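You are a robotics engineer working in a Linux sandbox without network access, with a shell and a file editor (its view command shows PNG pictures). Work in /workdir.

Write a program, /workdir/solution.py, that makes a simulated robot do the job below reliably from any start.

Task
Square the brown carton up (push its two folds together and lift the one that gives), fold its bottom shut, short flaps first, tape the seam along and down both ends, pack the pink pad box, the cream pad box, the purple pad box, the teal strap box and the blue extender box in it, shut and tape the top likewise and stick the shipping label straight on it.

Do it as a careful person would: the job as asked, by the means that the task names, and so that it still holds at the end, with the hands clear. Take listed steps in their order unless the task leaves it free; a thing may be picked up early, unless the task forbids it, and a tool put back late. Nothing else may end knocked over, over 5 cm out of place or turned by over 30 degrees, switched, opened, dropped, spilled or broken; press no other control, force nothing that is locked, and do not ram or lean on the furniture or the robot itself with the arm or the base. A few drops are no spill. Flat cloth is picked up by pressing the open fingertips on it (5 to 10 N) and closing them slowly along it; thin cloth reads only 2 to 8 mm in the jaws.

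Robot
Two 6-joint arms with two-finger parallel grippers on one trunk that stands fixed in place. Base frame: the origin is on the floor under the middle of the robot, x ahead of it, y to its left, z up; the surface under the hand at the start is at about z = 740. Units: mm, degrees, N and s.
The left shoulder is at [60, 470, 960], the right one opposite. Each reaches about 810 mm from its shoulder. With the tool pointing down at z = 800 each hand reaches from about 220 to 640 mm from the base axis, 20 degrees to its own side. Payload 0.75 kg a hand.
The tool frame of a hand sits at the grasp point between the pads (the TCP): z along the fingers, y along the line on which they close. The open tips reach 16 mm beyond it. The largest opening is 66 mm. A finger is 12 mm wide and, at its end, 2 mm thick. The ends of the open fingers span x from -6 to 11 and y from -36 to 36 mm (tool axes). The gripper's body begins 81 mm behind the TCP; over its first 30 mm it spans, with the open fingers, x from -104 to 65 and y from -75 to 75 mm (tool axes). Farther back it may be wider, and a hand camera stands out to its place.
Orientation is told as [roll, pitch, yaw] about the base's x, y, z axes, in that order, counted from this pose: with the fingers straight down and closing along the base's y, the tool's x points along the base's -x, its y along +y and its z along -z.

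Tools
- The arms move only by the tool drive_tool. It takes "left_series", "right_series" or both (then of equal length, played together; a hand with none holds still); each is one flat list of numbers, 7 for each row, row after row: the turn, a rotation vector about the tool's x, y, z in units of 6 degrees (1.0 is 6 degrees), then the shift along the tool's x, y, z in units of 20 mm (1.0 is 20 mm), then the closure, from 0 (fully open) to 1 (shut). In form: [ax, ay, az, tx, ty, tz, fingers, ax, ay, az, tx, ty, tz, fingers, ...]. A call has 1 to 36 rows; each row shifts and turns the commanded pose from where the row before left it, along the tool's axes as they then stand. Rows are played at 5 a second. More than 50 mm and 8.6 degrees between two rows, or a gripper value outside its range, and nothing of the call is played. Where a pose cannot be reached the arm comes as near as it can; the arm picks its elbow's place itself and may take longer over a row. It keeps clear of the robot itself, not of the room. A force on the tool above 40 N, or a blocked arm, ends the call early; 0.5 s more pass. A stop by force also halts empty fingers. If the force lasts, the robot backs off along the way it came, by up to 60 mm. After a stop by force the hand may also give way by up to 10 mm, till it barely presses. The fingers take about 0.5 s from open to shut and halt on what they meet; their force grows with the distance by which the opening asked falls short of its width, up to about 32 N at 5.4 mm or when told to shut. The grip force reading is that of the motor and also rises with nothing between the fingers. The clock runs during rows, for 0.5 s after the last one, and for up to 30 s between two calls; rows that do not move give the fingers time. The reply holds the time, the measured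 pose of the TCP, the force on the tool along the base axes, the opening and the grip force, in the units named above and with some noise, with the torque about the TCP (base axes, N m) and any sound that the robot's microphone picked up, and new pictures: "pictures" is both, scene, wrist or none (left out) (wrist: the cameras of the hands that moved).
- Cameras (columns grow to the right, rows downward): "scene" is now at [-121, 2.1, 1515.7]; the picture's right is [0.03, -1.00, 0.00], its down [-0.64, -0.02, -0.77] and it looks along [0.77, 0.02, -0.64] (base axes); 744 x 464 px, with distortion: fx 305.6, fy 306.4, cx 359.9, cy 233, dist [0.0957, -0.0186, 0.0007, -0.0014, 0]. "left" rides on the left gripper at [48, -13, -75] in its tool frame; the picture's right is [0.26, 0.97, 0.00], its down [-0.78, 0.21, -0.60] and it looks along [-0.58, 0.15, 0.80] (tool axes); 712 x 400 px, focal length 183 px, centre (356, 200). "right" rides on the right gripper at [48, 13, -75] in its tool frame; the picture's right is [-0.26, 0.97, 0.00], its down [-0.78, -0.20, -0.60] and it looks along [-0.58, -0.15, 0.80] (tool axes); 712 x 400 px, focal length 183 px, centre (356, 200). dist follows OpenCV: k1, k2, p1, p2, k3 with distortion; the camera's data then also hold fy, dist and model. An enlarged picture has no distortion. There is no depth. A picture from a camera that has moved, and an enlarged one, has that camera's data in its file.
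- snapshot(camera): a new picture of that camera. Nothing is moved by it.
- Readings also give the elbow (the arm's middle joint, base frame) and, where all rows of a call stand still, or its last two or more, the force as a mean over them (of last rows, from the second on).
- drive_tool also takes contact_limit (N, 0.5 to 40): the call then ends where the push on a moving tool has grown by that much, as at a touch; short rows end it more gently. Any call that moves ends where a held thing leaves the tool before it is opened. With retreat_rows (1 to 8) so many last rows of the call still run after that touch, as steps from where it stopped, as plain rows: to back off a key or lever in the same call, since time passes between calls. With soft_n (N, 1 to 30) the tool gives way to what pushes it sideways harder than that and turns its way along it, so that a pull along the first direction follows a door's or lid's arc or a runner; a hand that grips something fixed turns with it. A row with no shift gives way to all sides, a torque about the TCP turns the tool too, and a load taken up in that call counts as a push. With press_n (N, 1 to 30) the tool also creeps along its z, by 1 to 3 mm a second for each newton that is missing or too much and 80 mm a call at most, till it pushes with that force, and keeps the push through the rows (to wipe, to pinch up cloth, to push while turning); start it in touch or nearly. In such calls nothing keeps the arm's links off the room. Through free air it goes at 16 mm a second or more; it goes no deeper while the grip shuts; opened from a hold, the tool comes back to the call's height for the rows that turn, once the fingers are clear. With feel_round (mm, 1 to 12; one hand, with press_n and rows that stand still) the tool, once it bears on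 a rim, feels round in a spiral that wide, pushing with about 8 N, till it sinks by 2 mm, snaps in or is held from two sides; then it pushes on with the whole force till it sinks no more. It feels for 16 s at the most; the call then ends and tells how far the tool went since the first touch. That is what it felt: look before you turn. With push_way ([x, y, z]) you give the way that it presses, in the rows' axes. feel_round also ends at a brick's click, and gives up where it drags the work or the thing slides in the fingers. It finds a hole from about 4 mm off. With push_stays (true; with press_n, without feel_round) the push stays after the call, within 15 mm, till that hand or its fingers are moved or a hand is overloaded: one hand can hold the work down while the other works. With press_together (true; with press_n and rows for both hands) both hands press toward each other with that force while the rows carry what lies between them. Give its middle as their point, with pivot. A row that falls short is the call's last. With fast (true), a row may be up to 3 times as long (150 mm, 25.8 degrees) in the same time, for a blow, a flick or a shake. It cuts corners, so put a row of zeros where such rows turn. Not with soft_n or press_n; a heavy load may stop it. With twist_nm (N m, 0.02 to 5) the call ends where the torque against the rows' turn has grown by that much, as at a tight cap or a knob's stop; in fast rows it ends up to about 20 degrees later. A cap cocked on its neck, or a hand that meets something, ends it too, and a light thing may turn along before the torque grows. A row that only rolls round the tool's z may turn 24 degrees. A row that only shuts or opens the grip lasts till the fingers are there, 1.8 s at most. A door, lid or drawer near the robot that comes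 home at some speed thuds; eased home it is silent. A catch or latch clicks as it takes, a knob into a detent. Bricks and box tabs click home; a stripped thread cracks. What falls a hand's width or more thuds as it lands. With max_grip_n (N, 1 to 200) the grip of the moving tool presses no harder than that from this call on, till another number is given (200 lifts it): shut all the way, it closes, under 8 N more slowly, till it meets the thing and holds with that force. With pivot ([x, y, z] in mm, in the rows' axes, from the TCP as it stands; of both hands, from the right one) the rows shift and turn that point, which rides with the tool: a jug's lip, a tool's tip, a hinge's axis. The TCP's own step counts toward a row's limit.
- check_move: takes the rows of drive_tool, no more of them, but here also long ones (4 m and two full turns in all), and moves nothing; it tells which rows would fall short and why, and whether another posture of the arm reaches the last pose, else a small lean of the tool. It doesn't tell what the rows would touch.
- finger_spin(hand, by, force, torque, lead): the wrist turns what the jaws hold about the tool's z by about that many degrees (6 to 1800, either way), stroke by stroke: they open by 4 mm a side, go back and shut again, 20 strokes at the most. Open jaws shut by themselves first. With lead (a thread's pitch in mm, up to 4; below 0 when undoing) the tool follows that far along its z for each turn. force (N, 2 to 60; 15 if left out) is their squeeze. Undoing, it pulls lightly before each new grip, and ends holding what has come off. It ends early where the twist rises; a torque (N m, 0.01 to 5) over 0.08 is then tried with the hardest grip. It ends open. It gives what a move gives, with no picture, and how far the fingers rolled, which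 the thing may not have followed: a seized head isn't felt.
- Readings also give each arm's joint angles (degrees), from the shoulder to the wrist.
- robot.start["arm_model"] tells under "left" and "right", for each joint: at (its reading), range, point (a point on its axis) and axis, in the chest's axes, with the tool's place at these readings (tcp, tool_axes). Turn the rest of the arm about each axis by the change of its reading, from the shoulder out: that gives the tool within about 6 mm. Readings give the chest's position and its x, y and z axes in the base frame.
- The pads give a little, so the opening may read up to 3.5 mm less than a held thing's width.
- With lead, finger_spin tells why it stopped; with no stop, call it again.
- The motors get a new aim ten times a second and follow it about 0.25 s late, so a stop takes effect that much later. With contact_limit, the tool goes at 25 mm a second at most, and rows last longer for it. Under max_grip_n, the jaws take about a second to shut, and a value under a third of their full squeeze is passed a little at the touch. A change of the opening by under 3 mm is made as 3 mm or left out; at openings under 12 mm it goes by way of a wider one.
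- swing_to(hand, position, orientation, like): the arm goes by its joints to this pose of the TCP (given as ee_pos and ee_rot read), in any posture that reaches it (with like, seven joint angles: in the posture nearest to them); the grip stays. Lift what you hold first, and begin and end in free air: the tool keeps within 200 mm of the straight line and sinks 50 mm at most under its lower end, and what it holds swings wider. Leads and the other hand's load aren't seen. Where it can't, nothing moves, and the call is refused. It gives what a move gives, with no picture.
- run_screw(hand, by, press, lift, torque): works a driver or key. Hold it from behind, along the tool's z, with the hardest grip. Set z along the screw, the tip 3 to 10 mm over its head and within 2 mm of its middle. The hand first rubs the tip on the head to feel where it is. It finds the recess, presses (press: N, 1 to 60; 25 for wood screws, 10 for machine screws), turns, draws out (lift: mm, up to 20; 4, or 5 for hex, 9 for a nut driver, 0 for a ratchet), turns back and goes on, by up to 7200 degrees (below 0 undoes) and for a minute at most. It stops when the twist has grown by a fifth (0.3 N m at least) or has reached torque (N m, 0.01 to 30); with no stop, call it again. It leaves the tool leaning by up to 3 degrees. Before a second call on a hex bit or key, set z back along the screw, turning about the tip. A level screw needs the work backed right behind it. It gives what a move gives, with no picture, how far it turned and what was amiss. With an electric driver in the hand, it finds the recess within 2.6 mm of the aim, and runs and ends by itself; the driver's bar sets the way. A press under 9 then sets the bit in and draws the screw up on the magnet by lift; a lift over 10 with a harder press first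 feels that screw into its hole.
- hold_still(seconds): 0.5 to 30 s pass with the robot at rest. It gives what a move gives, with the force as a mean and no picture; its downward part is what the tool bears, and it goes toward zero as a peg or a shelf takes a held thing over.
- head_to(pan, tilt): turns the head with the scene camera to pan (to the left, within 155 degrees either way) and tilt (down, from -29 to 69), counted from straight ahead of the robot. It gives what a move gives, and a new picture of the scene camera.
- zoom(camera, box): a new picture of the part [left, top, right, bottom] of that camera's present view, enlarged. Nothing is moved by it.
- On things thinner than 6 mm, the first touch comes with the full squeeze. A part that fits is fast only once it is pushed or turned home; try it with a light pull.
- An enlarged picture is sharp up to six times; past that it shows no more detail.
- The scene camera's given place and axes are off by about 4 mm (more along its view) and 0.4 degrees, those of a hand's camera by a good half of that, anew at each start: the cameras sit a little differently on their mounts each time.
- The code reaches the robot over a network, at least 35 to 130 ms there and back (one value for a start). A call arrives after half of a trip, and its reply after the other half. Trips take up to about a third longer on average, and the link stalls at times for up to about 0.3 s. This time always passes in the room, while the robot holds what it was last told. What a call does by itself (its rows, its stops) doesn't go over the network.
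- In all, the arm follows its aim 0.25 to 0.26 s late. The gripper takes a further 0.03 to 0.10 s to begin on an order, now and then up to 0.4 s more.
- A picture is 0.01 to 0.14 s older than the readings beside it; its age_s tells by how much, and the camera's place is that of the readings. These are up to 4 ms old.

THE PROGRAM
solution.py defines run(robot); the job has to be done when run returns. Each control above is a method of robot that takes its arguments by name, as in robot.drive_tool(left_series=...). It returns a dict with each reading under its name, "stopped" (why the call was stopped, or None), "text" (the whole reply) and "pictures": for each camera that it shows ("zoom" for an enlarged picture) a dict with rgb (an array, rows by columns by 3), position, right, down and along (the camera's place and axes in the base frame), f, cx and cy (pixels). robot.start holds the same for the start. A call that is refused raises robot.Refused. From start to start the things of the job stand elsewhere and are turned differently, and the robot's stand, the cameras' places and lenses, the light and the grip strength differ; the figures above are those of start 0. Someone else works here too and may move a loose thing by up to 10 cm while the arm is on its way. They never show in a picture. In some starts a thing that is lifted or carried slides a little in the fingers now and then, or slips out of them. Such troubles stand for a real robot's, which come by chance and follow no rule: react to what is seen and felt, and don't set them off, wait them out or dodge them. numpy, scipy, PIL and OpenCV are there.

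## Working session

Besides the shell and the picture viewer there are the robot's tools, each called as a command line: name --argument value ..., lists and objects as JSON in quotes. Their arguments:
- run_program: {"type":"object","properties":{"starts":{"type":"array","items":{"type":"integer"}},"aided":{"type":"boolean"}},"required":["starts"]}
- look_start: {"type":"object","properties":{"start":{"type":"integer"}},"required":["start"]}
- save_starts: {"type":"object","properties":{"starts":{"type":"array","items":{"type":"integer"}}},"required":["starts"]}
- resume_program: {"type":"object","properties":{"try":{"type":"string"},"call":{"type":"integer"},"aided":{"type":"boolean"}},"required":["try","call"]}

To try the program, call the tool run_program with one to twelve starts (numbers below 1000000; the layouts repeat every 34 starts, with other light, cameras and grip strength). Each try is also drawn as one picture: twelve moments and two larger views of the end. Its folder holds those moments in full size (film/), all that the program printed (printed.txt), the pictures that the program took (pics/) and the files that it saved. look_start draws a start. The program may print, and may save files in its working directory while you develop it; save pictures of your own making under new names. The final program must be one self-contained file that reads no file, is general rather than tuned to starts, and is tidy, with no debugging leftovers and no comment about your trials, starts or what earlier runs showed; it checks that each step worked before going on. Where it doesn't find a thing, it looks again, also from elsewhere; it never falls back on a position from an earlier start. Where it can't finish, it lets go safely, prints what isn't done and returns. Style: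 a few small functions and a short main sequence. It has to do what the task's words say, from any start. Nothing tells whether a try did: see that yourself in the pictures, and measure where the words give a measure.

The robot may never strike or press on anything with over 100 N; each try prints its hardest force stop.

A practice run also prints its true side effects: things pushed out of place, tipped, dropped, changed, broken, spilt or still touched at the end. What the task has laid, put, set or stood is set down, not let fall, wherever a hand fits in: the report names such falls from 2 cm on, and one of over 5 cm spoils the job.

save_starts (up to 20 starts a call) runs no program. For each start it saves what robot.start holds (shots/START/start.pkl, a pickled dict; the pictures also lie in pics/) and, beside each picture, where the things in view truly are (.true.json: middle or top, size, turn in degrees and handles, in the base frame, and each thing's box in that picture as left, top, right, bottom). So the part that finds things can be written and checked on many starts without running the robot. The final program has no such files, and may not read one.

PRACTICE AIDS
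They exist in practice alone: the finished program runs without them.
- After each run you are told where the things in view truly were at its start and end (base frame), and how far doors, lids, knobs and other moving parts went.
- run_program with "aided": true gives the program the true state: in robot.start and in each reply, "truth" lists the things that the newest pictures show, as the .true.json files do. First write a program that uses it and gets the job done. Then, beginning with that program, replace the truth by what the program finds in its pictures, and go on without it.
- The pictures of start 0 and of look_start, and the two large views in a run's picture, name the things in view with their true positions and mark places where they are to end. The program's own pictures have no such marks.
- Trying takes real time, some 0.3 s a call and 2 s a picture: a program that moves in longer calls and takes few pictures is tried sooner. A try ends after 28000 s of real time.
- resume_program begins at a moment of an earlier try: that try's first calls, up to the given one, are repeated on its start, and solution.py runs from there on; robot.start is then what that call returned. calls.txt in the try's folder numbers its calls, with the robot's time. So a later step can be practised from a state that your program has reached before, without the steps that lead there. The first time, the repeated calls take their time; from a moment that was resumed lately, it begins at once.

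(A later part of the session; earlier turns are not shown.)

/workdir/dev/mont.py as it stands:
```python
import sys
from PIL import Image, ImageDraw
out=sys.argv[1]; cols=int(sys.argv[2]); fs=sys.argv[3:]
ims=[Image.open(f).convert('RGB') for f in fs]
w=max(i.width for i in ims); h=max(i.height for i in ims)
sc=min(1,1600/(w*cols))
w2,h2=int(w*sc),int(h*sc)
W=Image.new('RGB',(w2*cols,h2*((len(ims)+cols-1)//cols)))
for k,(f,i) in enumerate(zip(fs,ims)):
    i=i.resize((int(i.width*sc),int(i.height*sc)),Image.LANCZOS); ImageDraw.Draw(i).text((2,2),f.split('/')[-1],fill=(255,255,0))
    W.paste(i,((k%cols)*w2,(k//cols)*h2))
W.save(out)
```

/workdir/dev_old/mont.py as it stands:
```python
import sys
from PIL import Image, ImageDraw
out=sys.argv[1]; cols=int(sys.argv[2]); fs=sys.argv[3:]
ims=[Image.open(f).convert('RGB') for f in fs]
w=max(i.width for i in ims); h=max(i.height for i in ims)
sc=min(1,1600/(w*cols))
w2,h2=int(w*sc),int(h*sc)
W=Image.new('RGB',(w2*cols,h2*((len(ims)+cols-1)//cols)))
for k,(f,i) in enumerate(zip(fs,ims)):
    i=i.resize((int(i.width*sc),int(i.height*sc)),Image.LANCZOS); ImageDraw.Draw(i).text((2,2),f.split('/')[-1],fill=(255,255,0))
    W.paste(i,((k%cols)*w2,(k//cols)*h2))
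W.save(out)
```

```bash
cd /workdir && cat dev/vision.py && cat dev/dbg.py dev/build.py dev/off.py dev/clear.py dev/lg.sh dev/see.sh
```

```text
TINTS = {"grey": (0, 0), "card": (0.55, 0.06), "tape": (1.3, 0.15), "red": (1.1, -0.5), "board": (-0.13, 0.12),
         "pink": (0.18, -0.17), "cream": (0.13, 0.03), "purple": (-0.16, -0.24), "teal": (-0.47, 0.19), "blue": (-0.6, -0.04)}


class Target:
    """How a kind of thing stands out in a picture: where it is, where it may be hidden, and a signal for its edges."""

    def __init__(self, view, kind):
        self.view = view
        light, warm, green = tints(view.colour)
        names = np.array(list(TINTS))[np.argmin([(warm - w)**2 + 3 * (green - g)**2 for w, g in TINTS.values()], axis=0)]
        pale = np.isin(names, ("grey", "cream"))
        hidden = (light < 0.2) | np.isin(names, list(GOODS) if kind == "board" else [])
        if kind == "white":
            mask, signal, hidden = pale & (light > 0.7), view.colour[..., 2], hidden & False
        else:
            mask = np.isin(names, [kind, {"card": "tape", "red": "pink"}.get(kind, kind)])
            signal = np.mean(view.colour, -1) * (np.dstack([warm, green]) @ (unit(TINTS[kind] * vec(1, 3))))
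            if kind == "cream":
                lit = (pale & (light > 0.85)).astype(np.float32)
                glare = pale & (light * cv2.blur(lit, (240, 240)) > 1.07 * cv2.blur(light * lit, (240, 240)))
                mask, signal = mask | glare, np.where(glare, 0.15, signal)
        self.layers = np.dstack([mask & ~hidden, hidden, signal]).astype(np.float32)


def search(target, solids, guess, radius, turns):
    """The place within radius of the guess, at one of these turns, whose outline best covers the thing. With a score up to 1."""
    view, level = target.view, TABLE + np.vstack(solids)[:, 2].mean()
    size = np.linalg.norm(np.vstack(solids), axis=1).max() * 1.3 + 30
    cell = max(2.5, size / 45, radius / 90)
    half, small = int((radius + size) / cell), int(size / cell)
    grid = np.stack(np.meshgrid(*[np.arange(-half, half + 1) * cell] * 2), -1)
    points = np.dstack([grid + guess[:2], np.full(grid.shape[:2], level)])
    mask, hidden, _ = np.moveaxis(view.sample(target.layers, view.project(points).reshape(grid.shape)), -1, 0)
    seen = np.nan_to_num(2 * mask + hidden - 1)
    best = -1.0, guess
    for yaw in guess[2] + np.array(turns):
        cover = np.zeros((2 * small + 1,) * 2, np.float32)
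        for solid in placed(solids, *guess[:2], yaw):
            shadow = view.eye[:2] + (solid - view.eye)[:, :2] * (level - view.eye[2]) / (solid[:, 2:] - view.eye[2])
            cv2.fillConvexPoly(cover, cv2.convexHull(np.round((shadow - guess[:2]) / cell + small).astype(np.int32)), 1)
        ring = cv2.dilate(cover, np.ones((7, 7), np.uint8)) - cover
        score = cv2.filter2D(seen, -1, cover / cover.sum() - ring / max(ring.sum(), 1)) / 2 - (np.linalg.norm(grid, axis=-1) > radius)
        at = np.unravel_index(score.argmax(), score.shape)
        if score[at] > best[0]:
            best = score[at], vec(*(guess[:2] + grid[at]), yaw)
    return best[1], best[0]


def outline(view, solids, spacing=7):
    """Points on the outline of some convex solids, as blends of two corners, with outward normals."""
    corners, first = np.vstack(solids), np.cumsum([0] + [len(s) for s in solids])
    pixels = np.clip(view.project(corners), -3000, 3000)
    cover = np.zeros(view.rgb.shape[:2], np.uint8)
    rows = []
    for a, b in zip(first, first[1:]):
        hull = a + cv2.convexHull(pixels[a:b].astype(np.float32), returnPoints=False)[:, 0]
        cv2.fillConvexPoly(cover, np.round(pixels[hull] * 16).astype(np.int32), 1, shift=4)
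        for i, j in zip(hull, np.roll(hull, -1)):
            side = pixels[j] - pixels[i]
            count = int(min(norm(side), 1500) / spacing)
            rows += [(i, j, (k + 0.5) / count, side[1] / norm(side), -side[0] / norm(side)) for k in range(count)]
    rows = np.reshape(rows, (-1, 5))
    blend = np.zeros((len(rows), len(corners)))
    blend[np.arange(len(rows)), rows[:, 0].astype(int)] = 1 - rows[:, 2]
    blend[np.arange(len(rows)), rows[:, 1].astype(int)] = rows[:, 2]
    if not len(rows):
        return blend, rows[:, 3:]
    beyond = view.project(blend @ corners)[:, None] + rows[:, None, 3:] * vec(2, 5)[:, None]
    free = view.sample(cover.astype(np.float32), beyond).max(1) < 0.5
    return blend[free], rows[free, 3:]


def find_edges(target, solids, reach):
    """Matches the solids' outline with the thing's edges in the picture, within reach pixels."""
    blend, normals = outline(target.view, solids)
    if not len(blend):
        return blend, normals, normals, 0
    pixels = target.view.project(blend @ np.vstack(solids))
    steps = np.arange(-reach - 4, reach + 4.1, 0.5)
    mask, hidden, signal = np.moveaxis(target.view.sample(target.layers, pixels[:, None] + normals[:, None] * steps[:, None]), -1, 0)
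    fall = np.nan_to_num(signal[:, 6:-10] - signal[:, 10:-6])
    plain = (mask[:, :-16] > 0.5) & (mask[:, 16:] < 0.5) & (hidden[:, 16:] < 0.5)
    score = np.where(plain, fall, 0) / (1 + (steps[8:-8] / reach) ** 2)
    best = score[:, 1:-1].argmax(1) + 1
    a, b, c = (fall[np.arange(len(best)), best + k] for k in (-1, 0, 1))
    offset = steps[8 + best] + 0.25 * np.clip((a - c) / np.minimum(a - 2 * b + c, -1e-6), -2, 2)
    good = score.max(1) > 0.02
    in_sight = good | (hidden[:, len(steps) // 2 + 8] < 0.5)
    return blend[good], normals[good], (pixels + normals * offset[:, None])[good], in_sight.sum()


def fit(targets, shape, start, spread, reaches=(25, 12, 6, 4), prepare=None, expected=None):
    """Adjusts the parameters of shape (a list of convex solids) till its outline lies on the edges seen.

    spread tells how far each may be from what is expected. Returns them, and the share of the
    outline in sight that then matches, for each picture.
    """
    values, spread = np.array(start, float), np.array(spread, float)
    expected = values.copy() if expected is None else expected

    def misses(values):
        if prepare:
            prepare(values)
        corners = np.vstack(shape(values))
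        return [((t.view.project(blend @ corners) - seen) * normals).sum(1) for t, (blend, normals, seen, _) in zip(targets, edges)]

    for reach in reaches:
        if prepare:
            prepare(values)
        edges = [find_edges(t, shape(values), reach) for t in targets]
        for _ in range(3):
            miss = np.concatenate(misses(values))
            slopes = np.column_stack([(np.concatenate(misses(values + d)) - miss) * 100 for d in np.diag(spread / 100)])
            scale = reach / 5
            weight = 0.3 / (scale**2 + miss**2)
            values += spread * np.linalg.solve((slopes.T * weight) @ slopes + np.eye(len(values)),
                                               -(slopes.T * weight) @ miss - (values - expected) / spread)
    return values, [(np.abs(m) < 2.5).sum() / max(e[3], 12) for m, e in zip(misses(values), edges)]


# ---------------------------------------------------------------- the things

LONG, WIDE, DEEP, FLAP = 123.5, 88.5, 50.5, 86.5  # the carton's outer half sizes, and a flap's length
GOODS = {"pink": (105, 52, 38), "cream": (105, 52, 38), "purple": (105, 52, 38), "teal": (75, 45, 32), "blue": (75, 45, 32)}
BOARD, LABEL = (350, 170, 8), (114, 76, 1)
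GUN_LEVEL, LABEL_LEVEL = 29.0, 74.0  # above the table


def moved(solids, p, R=np.eye(3)):
    return [solid @ R.T + p for solid in solids]


def placed(solids, x, y, yaw, z=TABLE):
    return moved(solids, vec(x, y, z), turn(Z, yaw))


def frame(place, z=TABLE):
    return vec(*place[:2], z), turn(Z, place[2])


def block(xs, ys, zs):
    return np.array([(x, y, z) for x in xs for y in ys for z in zs], float)


def cuboid(length, width, height, foot=0.0):
    return [block((-length / 2, length / 2), (-width / 2, width / 2), (foot, foot + height))]


def gun_parts():
    """The tape gun's red core and handle, from the middle of its roll, with x along the handle to the nose."""
    core = np.array([(36 * cos(a), 36 * sin(a), 26) for a in range(0, 360, 15)])
    return [core, np.vstack([block((-187, -59), (-37, -17), (-15, 13)), block((-189, -57), (-34.5, -19.5), (-17, 15))])]


def flat_carton():
    """The upper faces of the flat carton. x runs from fold to fold, the raised one ahead."""
    def sheet(x0, x1, half, z0, z1):
        return np.array([(x, y, z) for x, z in ((x0, z0), (x1, z1)) for y in (-half, half)], float)
    return [sheet(-206, -35, 47, 7.5, 13.5), sheet(-202.5, -38, 133.5, 7.5, 13.5), sheet(-35, 206, 51, 13.5, 13.5),
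            sheet(-32, 202.5, 137, 13.5, 13.5), sheet(-202.5, 32, 137, 3.5, 3.5), sheet(38, 202.5, 133.5, 3.5, 9.5)]


def carton(under, over):
    """The squared carton on the table, from below the middle of its walls, with flaps that stand out by so much below and above."""
    def ring(inset, low, high):
        return np.vstack([block((inset - 120, 120 - inset), (-WIDE, WIDE), (low, high)),
                          block((-LONG, LONG), (inset - 85, 85 - inset), (low + 4, high - 4))])
    return [ring(0, under, under + 2 * DEEP), ring(3.5, 0, under + 2 * DEEP + over)]


def lying_carton(angle=90.0, far=FLAP):
    """The carton as a tube on its side, with its end walls raised by angle."""
    def laid(x, y, z):
        inner = np.clip(y, -85, 85)
        return x + inner * cos(angle), z - FLAP - DEEP, 3.5 + (inner + 85) * sin(angle) + y - inner
    return [np.column_stack(laid(*solid.T)) for solid in carton(FLAP, far)]


SHAPES = {  # how each thing is seen
    "flat carton": ("card", flat_carton()),
    "lying carton": ("card", lying_carton()),
    "carton with its bottom open": ("card", carton(FLAP, FLAP)),
    "carton with its bottom shut": ("card", carton(FLAP, 3.5)),
    "lying taped carton": ("card", lying_carton(far=3.5)),
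    "carton with its top open": ("card", carton(3.5, FLAP)),
    "shut carton": ("card", carton(3.5, 3.5)),
    "tape gun": ("red", moved(gun_parts(), GUN_LEVEL * Z)),
    "goods board": ("board", cuboid(*BOARD)),
    "label": ("white", cuboid(*LABEL, LABEL_LEVEL)),
    **{name: (name, cuboid(*size, 4)) for name, size in GOODS.items()}}


def locate(view, name, guess, radius, turns=40, solids=None):
    """The place (x, y, heading) of a thing within radius of a guess in one picture, or None."""
    target, solids = Target(view, SHAPES[name][0]), solids or SHAPES[name][1]
    place, score = search(target, solids, guess, radius, np.arange(-turns, turns + 1, 8))
    place, score = search(target, solids, place, 25, np.arange(-6, 7, 2))
    scale = view.focal[0] / norm(view.eye - frame(place)[0])
    place, (match,) = fit([target], lambda v: placed(solids, *v), place, [8, 8, 5], np.ceil(scale * vec(10, 5, 2) + 2))
    note(f"  locate {name} {view.camera} {place} score {score:.2f} match {match:.2f}")
    return place if score > 0.3 and match > 0.55 else None


def find(rig, name, guess=None, radius=110, turns=40, free=HANDS):
    """Finds a thing with the scene camera; failing that, with the free hands parked, then with their cameras."""
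    guess = np.array(rig.places[name] if guess is None else guess, float)
    corners = np.vstack(placed(SHAPES[name][1], *guess))
    around = np.vstack([corners + radius * way for way in (X, -X, Y, -Y)])

    def views():
        yield rig.zoom(around, margin=0)
        park(rig, *free)
        yield rig.zoom(around, margin=0)
        for hand in free:
            rig.swing(rig.arms[hand], *next(survey_poses(rig.arms[hand], frame(guess, corners[:, 2].max())[0])))
            yield rig.snap(hand)
            park(rig, hand)

    for view in views():
        place = locate(view, name, guess, radius, turns)
        if place is not None:
            rig.places[name] = place
            return place
    raise Failed(f"the {name} was not found")


def find_opened(rig, guess):
    """The place of the carton that lies on its side, and the angle to which its end walls have risen."""
    target = Target(rig.zoom(np.vstack(placed(cuboid(620, 400, 180), *guess)), margin=0), "card")
    trials = [(*search(target, lying_carton(angle), guess, 160, range(-20, 21, 10)), angle) for angle in (2, 15, 30, 50, 70, 90, 110)]
    place, score, angle = max(trials, key=lambda trial: trial[1])
    values, (match,) = fit([target], lambda v: placed(lying_carton(v[3]), *v[:3]), [*place, angle], [15, 15, 6, 12], (25, 15, 8, 4))
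    note(f"  opened {values} score {score:.2f} match {match:.2f} | {state(rig)}")
    if match < 0.45:
        raise Failed("the carton was not found")
    return values[:3], values[3]


def table_edge(view):
    """The x at which the bright table begins."""
    xs = np.arange(130, 380, 4)
    light = view.sample(tints(view.colour)[0], view.project(block(xs, range(-450, 300, 10), (TABLE,))).reshape(len(xs), -1, 2))
    return xs[np.cumsum(np.nansum(np.sign(light - 0.62), axis=1)).argmin()] + 2.0


def apart(a, b):
    """How far the ends of a thing have moved between two places."""
    return norm((a - b)[:2]) + 1.5 * abs(wrap(a[2] - b[2]))


# ---------------------------------------------------------------- calibration

def park(rig, *hands):
    rig.leave(*(rig.arms[hand] for hand in hands))
    for hand in hands:
        side = np.sign(SHOULDER[hand][1])
        rig.swing(rig.arms[hand], vec(220, 400 * side, 1100), turn(Z, -20 * side) @ DOWN)


def survey_poses(arm, middle):
    """Four unlike postures from which a hand's camera sees a place."""
    out = (middle - SHOULDER[arm.hand]) * vec(1, 1, 0)
    ahead, side = unit(out), np.cross(Z, unit(out))
    for back, aside, height, twist in ((30, 0, 270, 0), (50, 120, 240, 50), (140, 0, 340, 0), (50, -110, 240, -50)):
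        p = middle - (back + 0.85 * max(0, norm(out) - 560)) * ahead + aside * side + height * Z
        yield p, aim(middle - p, side) @ turn(Z, twist) @ turn(Y, 10)


def calibrate(rig):
    """Finds the joints' zero errors and the cameras' mounting errors from many views of the flat carton."""
    park(rig, *HANDS)
    rig.look_ahead()
    place = find(rig, "flat carton", (440, -150, -90), 230)
    targets = [Target(rig.zoom(np.vstack(placed(flat_carton(), *place))), "card")]
    for arm in rig.arms.values():
        for pose in survey_poses(arm, frame(place)[0]):
            rig.swing(arm, *pose)
            targets.append(Target(rig.snap(arm.hand), "card"))
        park(rig, arm.hand)
    if apart(place, find(rig, "flat carton")) > 8:
        raise Failed("the flat carton has been moved")
    parts = {"scene": slice(3, 9), "left": slice(9, 24), "right": slice(24, 39)}

    def prepare(values):
        for t in targets:
            t.view.place(values[parts[t.view.camera]])

    arm_spread = [2, 0.5, 0.5, 3, 2, 3, 2.5, 2.5, 1.5, 0.25, 0.25, 0.25, 2, 2, 2]
    values, match = fit(targets, lambda v: placed(flat_carton(), *v[:3]), [*place] + [0] * 36,
                        [20, 20, 3, 0.4, 0.4, 0.4, 4, 4, 6] + 2 * arm_spread, (45, 30, 20, 12, 6, 4, 3), prepare)
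    note(f"  calibrate {np.round(match, 2).tolist()} {values}")
    if np.mean(match) < 0.6:
        raise Failed("the cameras' pictures do not agree")
    rig.scene_errors, rig.left.errors, rig.right.errors = (values[part] for part in parts.values())
    for arm in rig.arms.values():
        arm.goal = arm.pose


def survey(rig):
    """Finds all the things of the job."""
    rig.edge = table_edge(rig.snap("scene"))
    x, y, _ = find(rig, "flat carton")
    board = find(rig, "goods board", (x, y + 360, 0), 170)
    for name in GOODS:
        find(rig, name, board, 190, 88)
    find(rig, "tape gun", (x + 40, y - 300, 0), 190, 48)
    find(rig, "label", (x + 220, y - 130, 0), 160, 48)


import json, time, pickle, traceback
np.set_printoptions(precision=1,suppress=True,linewidth=200)
G=None
def note(*a):
    with open('log.txt','a') as f: print(f"[{G.n if G else 0}]",*a,file=f)
class DRig(Rig):
    def __init__(s,robot):
        s.n=0; s.truth={}; s.seen=[]; s.reply=robot.start; s.took(robot.start); super().__init__(robot)
    def took(s,r):
        if 'truth' in r: s.seen=[t['name'] for t in r['truth']]
        for t in r.get('truth',[]): s.truth[t['name']]=t
    def call(s,name,**kw):
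        s.n+=1
        try: r=super().call(name,**kw)
        except Failed as e:
            s.n-=1; note('REFUSED',name,str(e)[:300]); raise
        s.took(r)
        if 'left_ee_pos' in r:
            s.reply=r
            if name in('drive_tool','hold_still','swing_to') and not r['stopped']:
                with open('kp.txt','a') as f:
                    for h,a in s.arms.items():
                        if h+'_series' in kw or kw.get('hand')==h: print(h,name,*np.round(np.r_[inverse(h,*a.told,a.flipped),inverse(h,*a.read,a.flipped),a.force,r[h+'_torque']],3).tolist(),file=f)
            extra=[l[:260] for l in r['text'].split('\n') if not l.startswith(('clock','left_','right_','chest','head pan','stops so far','left joints','right joints'))]
            if extra and name!='head_to': note('  !',name,extra)
        return r
    def show(s,tag,*arms):
        note(f"{tag}",*[f"{a.hand[0].upper()} p{a.pose[0]} e{a.pose[0]-a.goal[0]} er{rotvec(a.pose[1]@a.goal[1].T)} F{a.force.round()} w{a.width}" for a in arms or s.arms.values()])
    def peek(s,P,half=250):
        return s.zoom([P+half*d for d in (Y,-Y)],margin=0)
def state(g):
    T=g.truth; c=T.get('brown carton',{})
    return ' '.join(map(str,['C' if 'brown carton' in g.seen else 'C(old)',c.get('centre'),c.get('yaw'),'tilt',c.get('tilt'),*[f"{n[13:].replace(' flap','').replace('bottom','b').replace('top','t').replace(' ','.')}={T[n]['now']:.0f}" for n in sorted(g.seen) if 'now' in T[n] and (abs(T[n]['now'])>3 or 'wall' in n)]]))
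def thing(g,key):
    return [('' if n in g.seen else 'OLD ')+str({k:v for k,v in t.items() if k not in('box','size')}) for n,t in g.truth.items() if key in n]
def savepic(name,rgb): cv2.imwrite(name,np.ascontiguousarray(rgb[:,:,::-1]))
def ck(name,**st):
    g=G
    d={k:v for k,v in g.__dict__.items() if k not in('robot','arms','left','right','scene','reply')}
    d['reply']={k:v for k,v in g.reply.items() if k!='pictures'}
    d['_arms']={h:dict(a.__dict__) for h,a in g.arms.items()}
    d['_scene']={k:v for k,v in g.scene.__dict__.items() if k not in('rgb','colour')}; d['_shape']=g.scene.rgb.shape
    pickle.dump((d,st),open(f'ck_{name}.pkl','wb')); open(f'ck_{name}.txt','w').write(f"{g.n} {g.reply['clock']}")
    note(f"CK {name} t={g.reply['clock']}",state(g))
def restore(robot):
    import base64,zlib
    d,st=pickle.loads(zlib.decompress(base64.b64decode(CK)))
    g=DRig.__new__(DRig); DRig.__init__(g,robot); arms=g.arms; g.__dict__.update(d)
    for h in HANDS: arms[h].__dict__.update(d['_arms'][h])
    g.scene=View.__new__(View); g.scene.__dict__.update(d['_scene']); g.scene.rgb=np.zeros(d['_shape'],np.uint8)
    return g,st
def run(robot):
    global G
    G,st=restore(robot) if CK else (DRig(robot),{})
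    env=globals(); env.update(st); env.update(g=G,rig=G,robot=robot)
    try: exec(CODE,env)
    except Exception as e:
        note('EXC',traceback.format_exc()[-900:]); print('EXC',repr(e)[:200]); G.show('at exc'); note(state(G))
        try: G.snap('scene')
        except Exception: pass

def gunlog(g,rim=None,R=None,grip=None):
    A=g.right; T=g.truth['red tape gun']; O,ax=held_gun(A,grip or GUN_GRIP)
    c,h=np.array(T['centre']),np.array(T['handles'][0]); d=unit(c-h); n=unit(np.cross(d,ax[:,1])); a=turn(n,-10.6)@d; b=np.cross(n,a)
    s=f"pivot {np.degrees(np.arcsin(a@ax[:,2])):.1f} O-err {ax.T@(c+37*a+8.5*b-O)} w {A.width} {'' if 'red tape gun' in g.seen else 'OLD'}"
    if rim is None: return s
    C=g.truth['brown carton']
    return s+f" true {R.T@(c+141*a-51.5*b-rim)} mine {R.T@(O+ax@ROLLER-rim)} F {(R.T@A.force).round()} C {C['centre']} {C['yaw']}"
"""build.py 'stage code' [rundir ckname]   (stage code is python run with g; ck('name') saves a checkpoint)"""
import sys,base64,zlib,os,glob
s=''.join(open(f'/workdir/dev/{p}.py').read() for p in ('core','vision','plan','steps','dbg'))
code=sys.argv[1]
if code.endswith('.py'): code=open('/workdir/dev/'+code).read()
s+='\nCODE='+repr(code)+'\nCK=None\n'
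if len(sys.argv)>2:
    d=sorted(glob.glob(f'/workdir/runs/{sys.argv[2]}*'))[0]
    s+='CK="'+base64.b64encode(zlib.compress(open(f'{d}/ck_{sys.argv[3]}.pkl','rb').read())).decode()+'"\n'
    print('resume',os.path.basename(d),'at',open(f'{d}/ck_{sys.argv[3]}.txt').read())
open('/workdir/solution.py','w').write(s); compile(s,'s','exec'); compile(code,'c','exec')
"""offline helpers: exec(open('/workdir/dev/off.py').read())"""
import os,pickle,json,glob
for p in ('core','vision','plan'): exec(open(f'/workdir/dev/{p}.py').read())
np.set_printoptions(precision=1,suppress=True,linewidth=200)
note=print
class Fake:
    def __init__(s,n): s.start=pickle.load(open(f'/workdir/shots/{n}/start.pkl','rb'))
def startview(n,cam='scene'):
    r=Fake(n); g=Rig(r); return g,View(g,cam,r.start['pictures'][cam])
LAY=json.load(open('/workdir/dev/layouts.json')); LAY=[LAY[str(i)] for i in range(34)]
exec(open('/workdir/dev/clear.py').read())
class FakeRig:
    def __init__(s,n): s.edge=json.load(open('/workdir/dev/lay2.json'))[n]['edge']; s.places={k:np.array(v,float) for k,v in json.load(open('/workdir/dev/lay2.json'))[n]['places'].items()}

def state(g): return ''
def loadview(run,pic,ck='cal',ckrun=None):
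    d=pickle.load(open(f'/workdir/runs/{ckrun or run}/ck_{ck}.pkl','rb'))[0]
    g=Rig(Fake(0)); g.scene_errors=d['scene_errors']; g.white=d['white']; g.places=d['places']; g.edge=d['edge']
    j=json.load(open(f'/workdir/runs/{run}/pics/{pic}.json')); j['rgb']=cv2.imread(f'/workdir/runs/{run}/pics/{pic}.png')[:,:,::-1].copy()
    return g,j
def draw(view,solids,name='/workdir/view/a.png'):
    im=np.ascontiguousarray(view.rgb[:,:,::-1]); im=cv2.resize(im,None,fx=2,fy=2); b,n=outline(view,solids)
    for p in view.project(b@np.vstack(solids)): cv2.circle(im,tuple(int(c) for c in np.round((p+.5)*2-.5)),1,(0,255,0),-1)
    cv2.imwrite(name,im)
"""offline clearance model: boxes (centre, axes, half sizes)"""
def box(p,R,lo,hi): lo,hi=np.array(lo,float),np.array(hi,float); return p+R@((lo+hi)/2),R,(hi-lo)/2
def seg(a,b,r):
    z=unit(b-a); R=aim(z,Y if abs(z[1])<.9 else X); return (a+b)/2,R,vec(r,r,norm(b-a)/2)
def hand_boxes(hand,p,R,w=66,flipped=False,arm=True):
    B={}
    for s in (-1,1):
        for k,(z0,z1,x0,x1,t) in enumerate(((0,16,-6,10,4),(-20,0,-13,15,11),(-40,-20,-21,22,18),(-81,-40,-30,30,25))):
            y=sorted((s*w/2,s*(w/2+t))); B[f'finger{s}{k}']=box(p,R,(x0,y[0],z0),(x1,y[1],z1))
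    B['rail']=box(p,R,(-35,-75,-105),(35,75,-81)); s=1 if hand=='right' else -1
    B['cube']=box(p,R,(36,13*s-14,-92),(65,13*s+14,-63)); B['d405']=box(p,R,(-104,-23,-138),(-35,23,-100)); B['body']=box(p,R,(-35,-35,-215),(35,35,-105))
    if arm:
        q=inverse(hand,p,R,flipped); e=SHOULDER[hand]+turn(Z,q[0])@turn(Y,q[1])@vec(60,0,300)
        B['fore']=seg(e,p-200*R[:,2],30); B['upper']=seg(SHOULDER[hand],e,35)
    return B
def gun_boxes(O,A):
    B={f'roll{k}':box(O,A@turn(Z,k),(-50,-21,-29),(50,21,29)) for k in (0,45,90,135)}
    B['handle']=box(O,A,(-190,-37,-18),(-57,-14,18)); B['roller']=box(O,A,(92,-70,-29),(116,-46,29)); B['nose']=box(O,A,(40,-55,-29),(93,-25,29)); return B
def points(b):
    c,R,h=b; g=[np.linspace(-x,x,max(2,int(x/7)+1)) for x in h]; P=np.array(np.meshgrid(*g)).reshape(3,-1).T
    return P[(np.abs(np.abs(P)-h)<1e-6).any(1)]@R.T+c
def sdf(P,b):
    c,R,h=b; d=np.abs((P-c)@R)-h; return np.linalg.norm(np.maximum(d,0),axis=1)+np.minimum(d.max(1),0)
def gap(A,B):
    best=(1e9,)
    for i,a in A.items():
        Pa=None
        for j,b in B.items():
            if norm(a[0]-b[0])-norm(a[2])-norm(b[2])>best[0]: continue
            if Pa is None: Pa=points(a)
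            d=min(sdf(Pa,b).min(),sdf(points(b),a).min())
            if d<best[0]: best=(round(d),i,j)
    return best
#!/bin/bash
# lg.sh NNN [from-pattern] [exclude] [width]
for d in /workdir/runs/$1*; do echo "== $(basename $d)"; sed -n "/${2:-.}/,\$p" $d/log.txt | grep -v "${3:-locate flat}\|^ \|^$\|Traceback" | sed 's/np.float64//; s/(the readings are.*//' | cut -c1-${4:-210}; done
#!/bin/bash
# see.sh N [cols] [dir]: montage of the last N pictures of the newest run
d=${3:-$(ls -dt /workdir/runs/* | head -1)}
python3 /workdir/dev/mont.py /workdir/view/a.png ${2:-3} $(ls $d/pics/*.png | tail -$1)
echo $d
```

```bash
cd /workdir && ls runs | tail -30
```

```text
036_start6
037_start6
038_start6
039_start6
040_start6
041_start21
041_start6
041_start8
042_start6
043_start6
044_start6
045_start6
046_start6
047_start16
047_start21
047_start3
047_start32
048_start21
048_start3
048_start32
049_start21
049_start3
049_start32
050_start3
051_start3
052_start3
053_start16
053_start32
053_start5
054_start5
```

```bash
cd /workdir && dev/lg.sh 054 . "xxxx" 260; ls runs/054_start5 runs/054_start5/pics runs/054_start5/film; ls start0 start0/pics
```

```text
== 054_start5
[113]   locate carton with its bottom open scene [ 363.1 -120.   -61.7] score 0.86 match 0.67
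[119]   locate carton with its bottom open scene [ 363.1 -120.1  -61.7] score 0.83 match 0.70
[121]   short C [280.0, -154.0, 876.0] -62.0 tilt 90 back.wall=92 left.b=91 left.wall=88 right.b=101 right.wall=88
[128]   rolled C [285.0, -151.0, 876.0] -62.0 tilt 90 back.b=49 back.wall=92 front.b=48 left.b=92 left.wall=88 right.b=92 right.wall=88
[132]   behind C [273.0, -157.0, 876.0] -69.0 tilt 90 back.b=24 back.wall=92 front.b=50 left.b=91 left.wall=88 right.b=88
[133]   far C [266.0, -158.0, 876.0] -70.0 tilt 90 back.b=90 back.wall=92 front.b=50 left.b=90 left.wall=88 right.b=90 right.wall=88
[137]   locate carton with its bottom shut scene [ 336.1 -116.9  -82.4] score 0.79 match 0.48
[138]   locate carton with its bottom shut scene [ 336.2 -117.1  -82.2] score 0.79 match 0.46
<run_path>.Failed: the carton with its bottom shut was not found
[138] at exc L p[229.1   2.3 955.9] e[  3.6   3.5 -13.3] er[1.7 0.8 0.7] F[  6. -13.  -6.] w23.7 R p[ 388.8 -106.5  948.6] e[-3.   9.7 18.8] er[ 2.7 -1.   0.1] F[ 3.  5. 24.] w0.0
[138] C [252.0, -126.0, 876.0] -80.0 tilt 90 back.b=90 back.t=7 back.wall=92 front.b=21 left.b=90 left.wall=88 right.b=90 right.wall=88
runs/054_start5:
calls.txt
film
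film.png
kp.txt
log.txt
pics
printed.txt
solution.py

runs/054_start5/film:
00_0s.png
01_17s.png
02_33s.png
03_46s.png
04_65s.png
05_81s.png
06_101s.png
07_125s.png
08_148s.png
09_166s.png
10_200s.png
11_218s.png

runs/054_start5/pics:
137_zoom.json
137_zoom.png
138_zoom.json
138_zoom.png
145_zoom.json
145_zoom.png
167_zoom.json
167_zoom.png
168_zoom.json
168_zoom.png
169_scene.json
169_scene.png
start0:
pics

start0/pics:
000_left.json
000_left.png
000_right.json
000_right.png
000_scene.json
000_scene.png
```

View /workdir/start0/pics/000_scene.png

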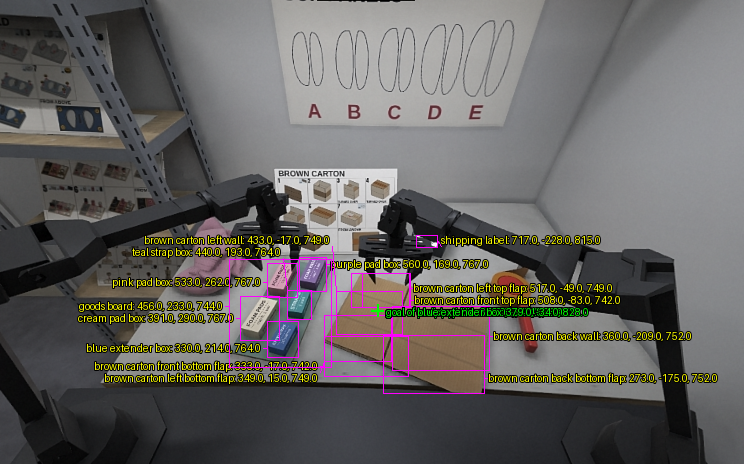

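```bash
cd /workdir && python3 dev/mont.py view/a.png 2 runs/054_start5/pics/137_zoom.png runs/054_start5/pics/167_zoom.png runs/054_start5/film/10_200s.png runs/054_start5/film/11_218s.png; tail -30 runs/054_start5/calls.txt | cut -c1-150
```

```text
110 162.0 s swing_to
111 163.8 s swing_to
112 163.9 s zoom
113 164.1 s zoom
114 166.2 s swing_to
115 168.2 s swing_to
116 170.3 s swing_to
117 172.4 s swing_to
118 174.2 s drive_tool
119 174.3 s zoom
120 178.3 s drive_tool
121 183.9 s hold_still
122 188.0 s drive_tool
123 190.7 s drive_tool
124 191.7 s drive_tool
125 192.7 s drive_tool
126 193.7 s drive_tool
127 197.4 s drive_tool
128 199.9 s hold_still
129 201.2 s drive_tool
130 202.6 s drive_tool
131 204.4 s drive_tool
132 208.7 s drive_tool
133 212.9 s drive_tool
134 214.1 s drive_tool
135 215.6 s drive_tool
136 217.4 s drive_tool
137 217.5 s zoom
138 217.7 s zoom
139 218.0 s snapshot
```

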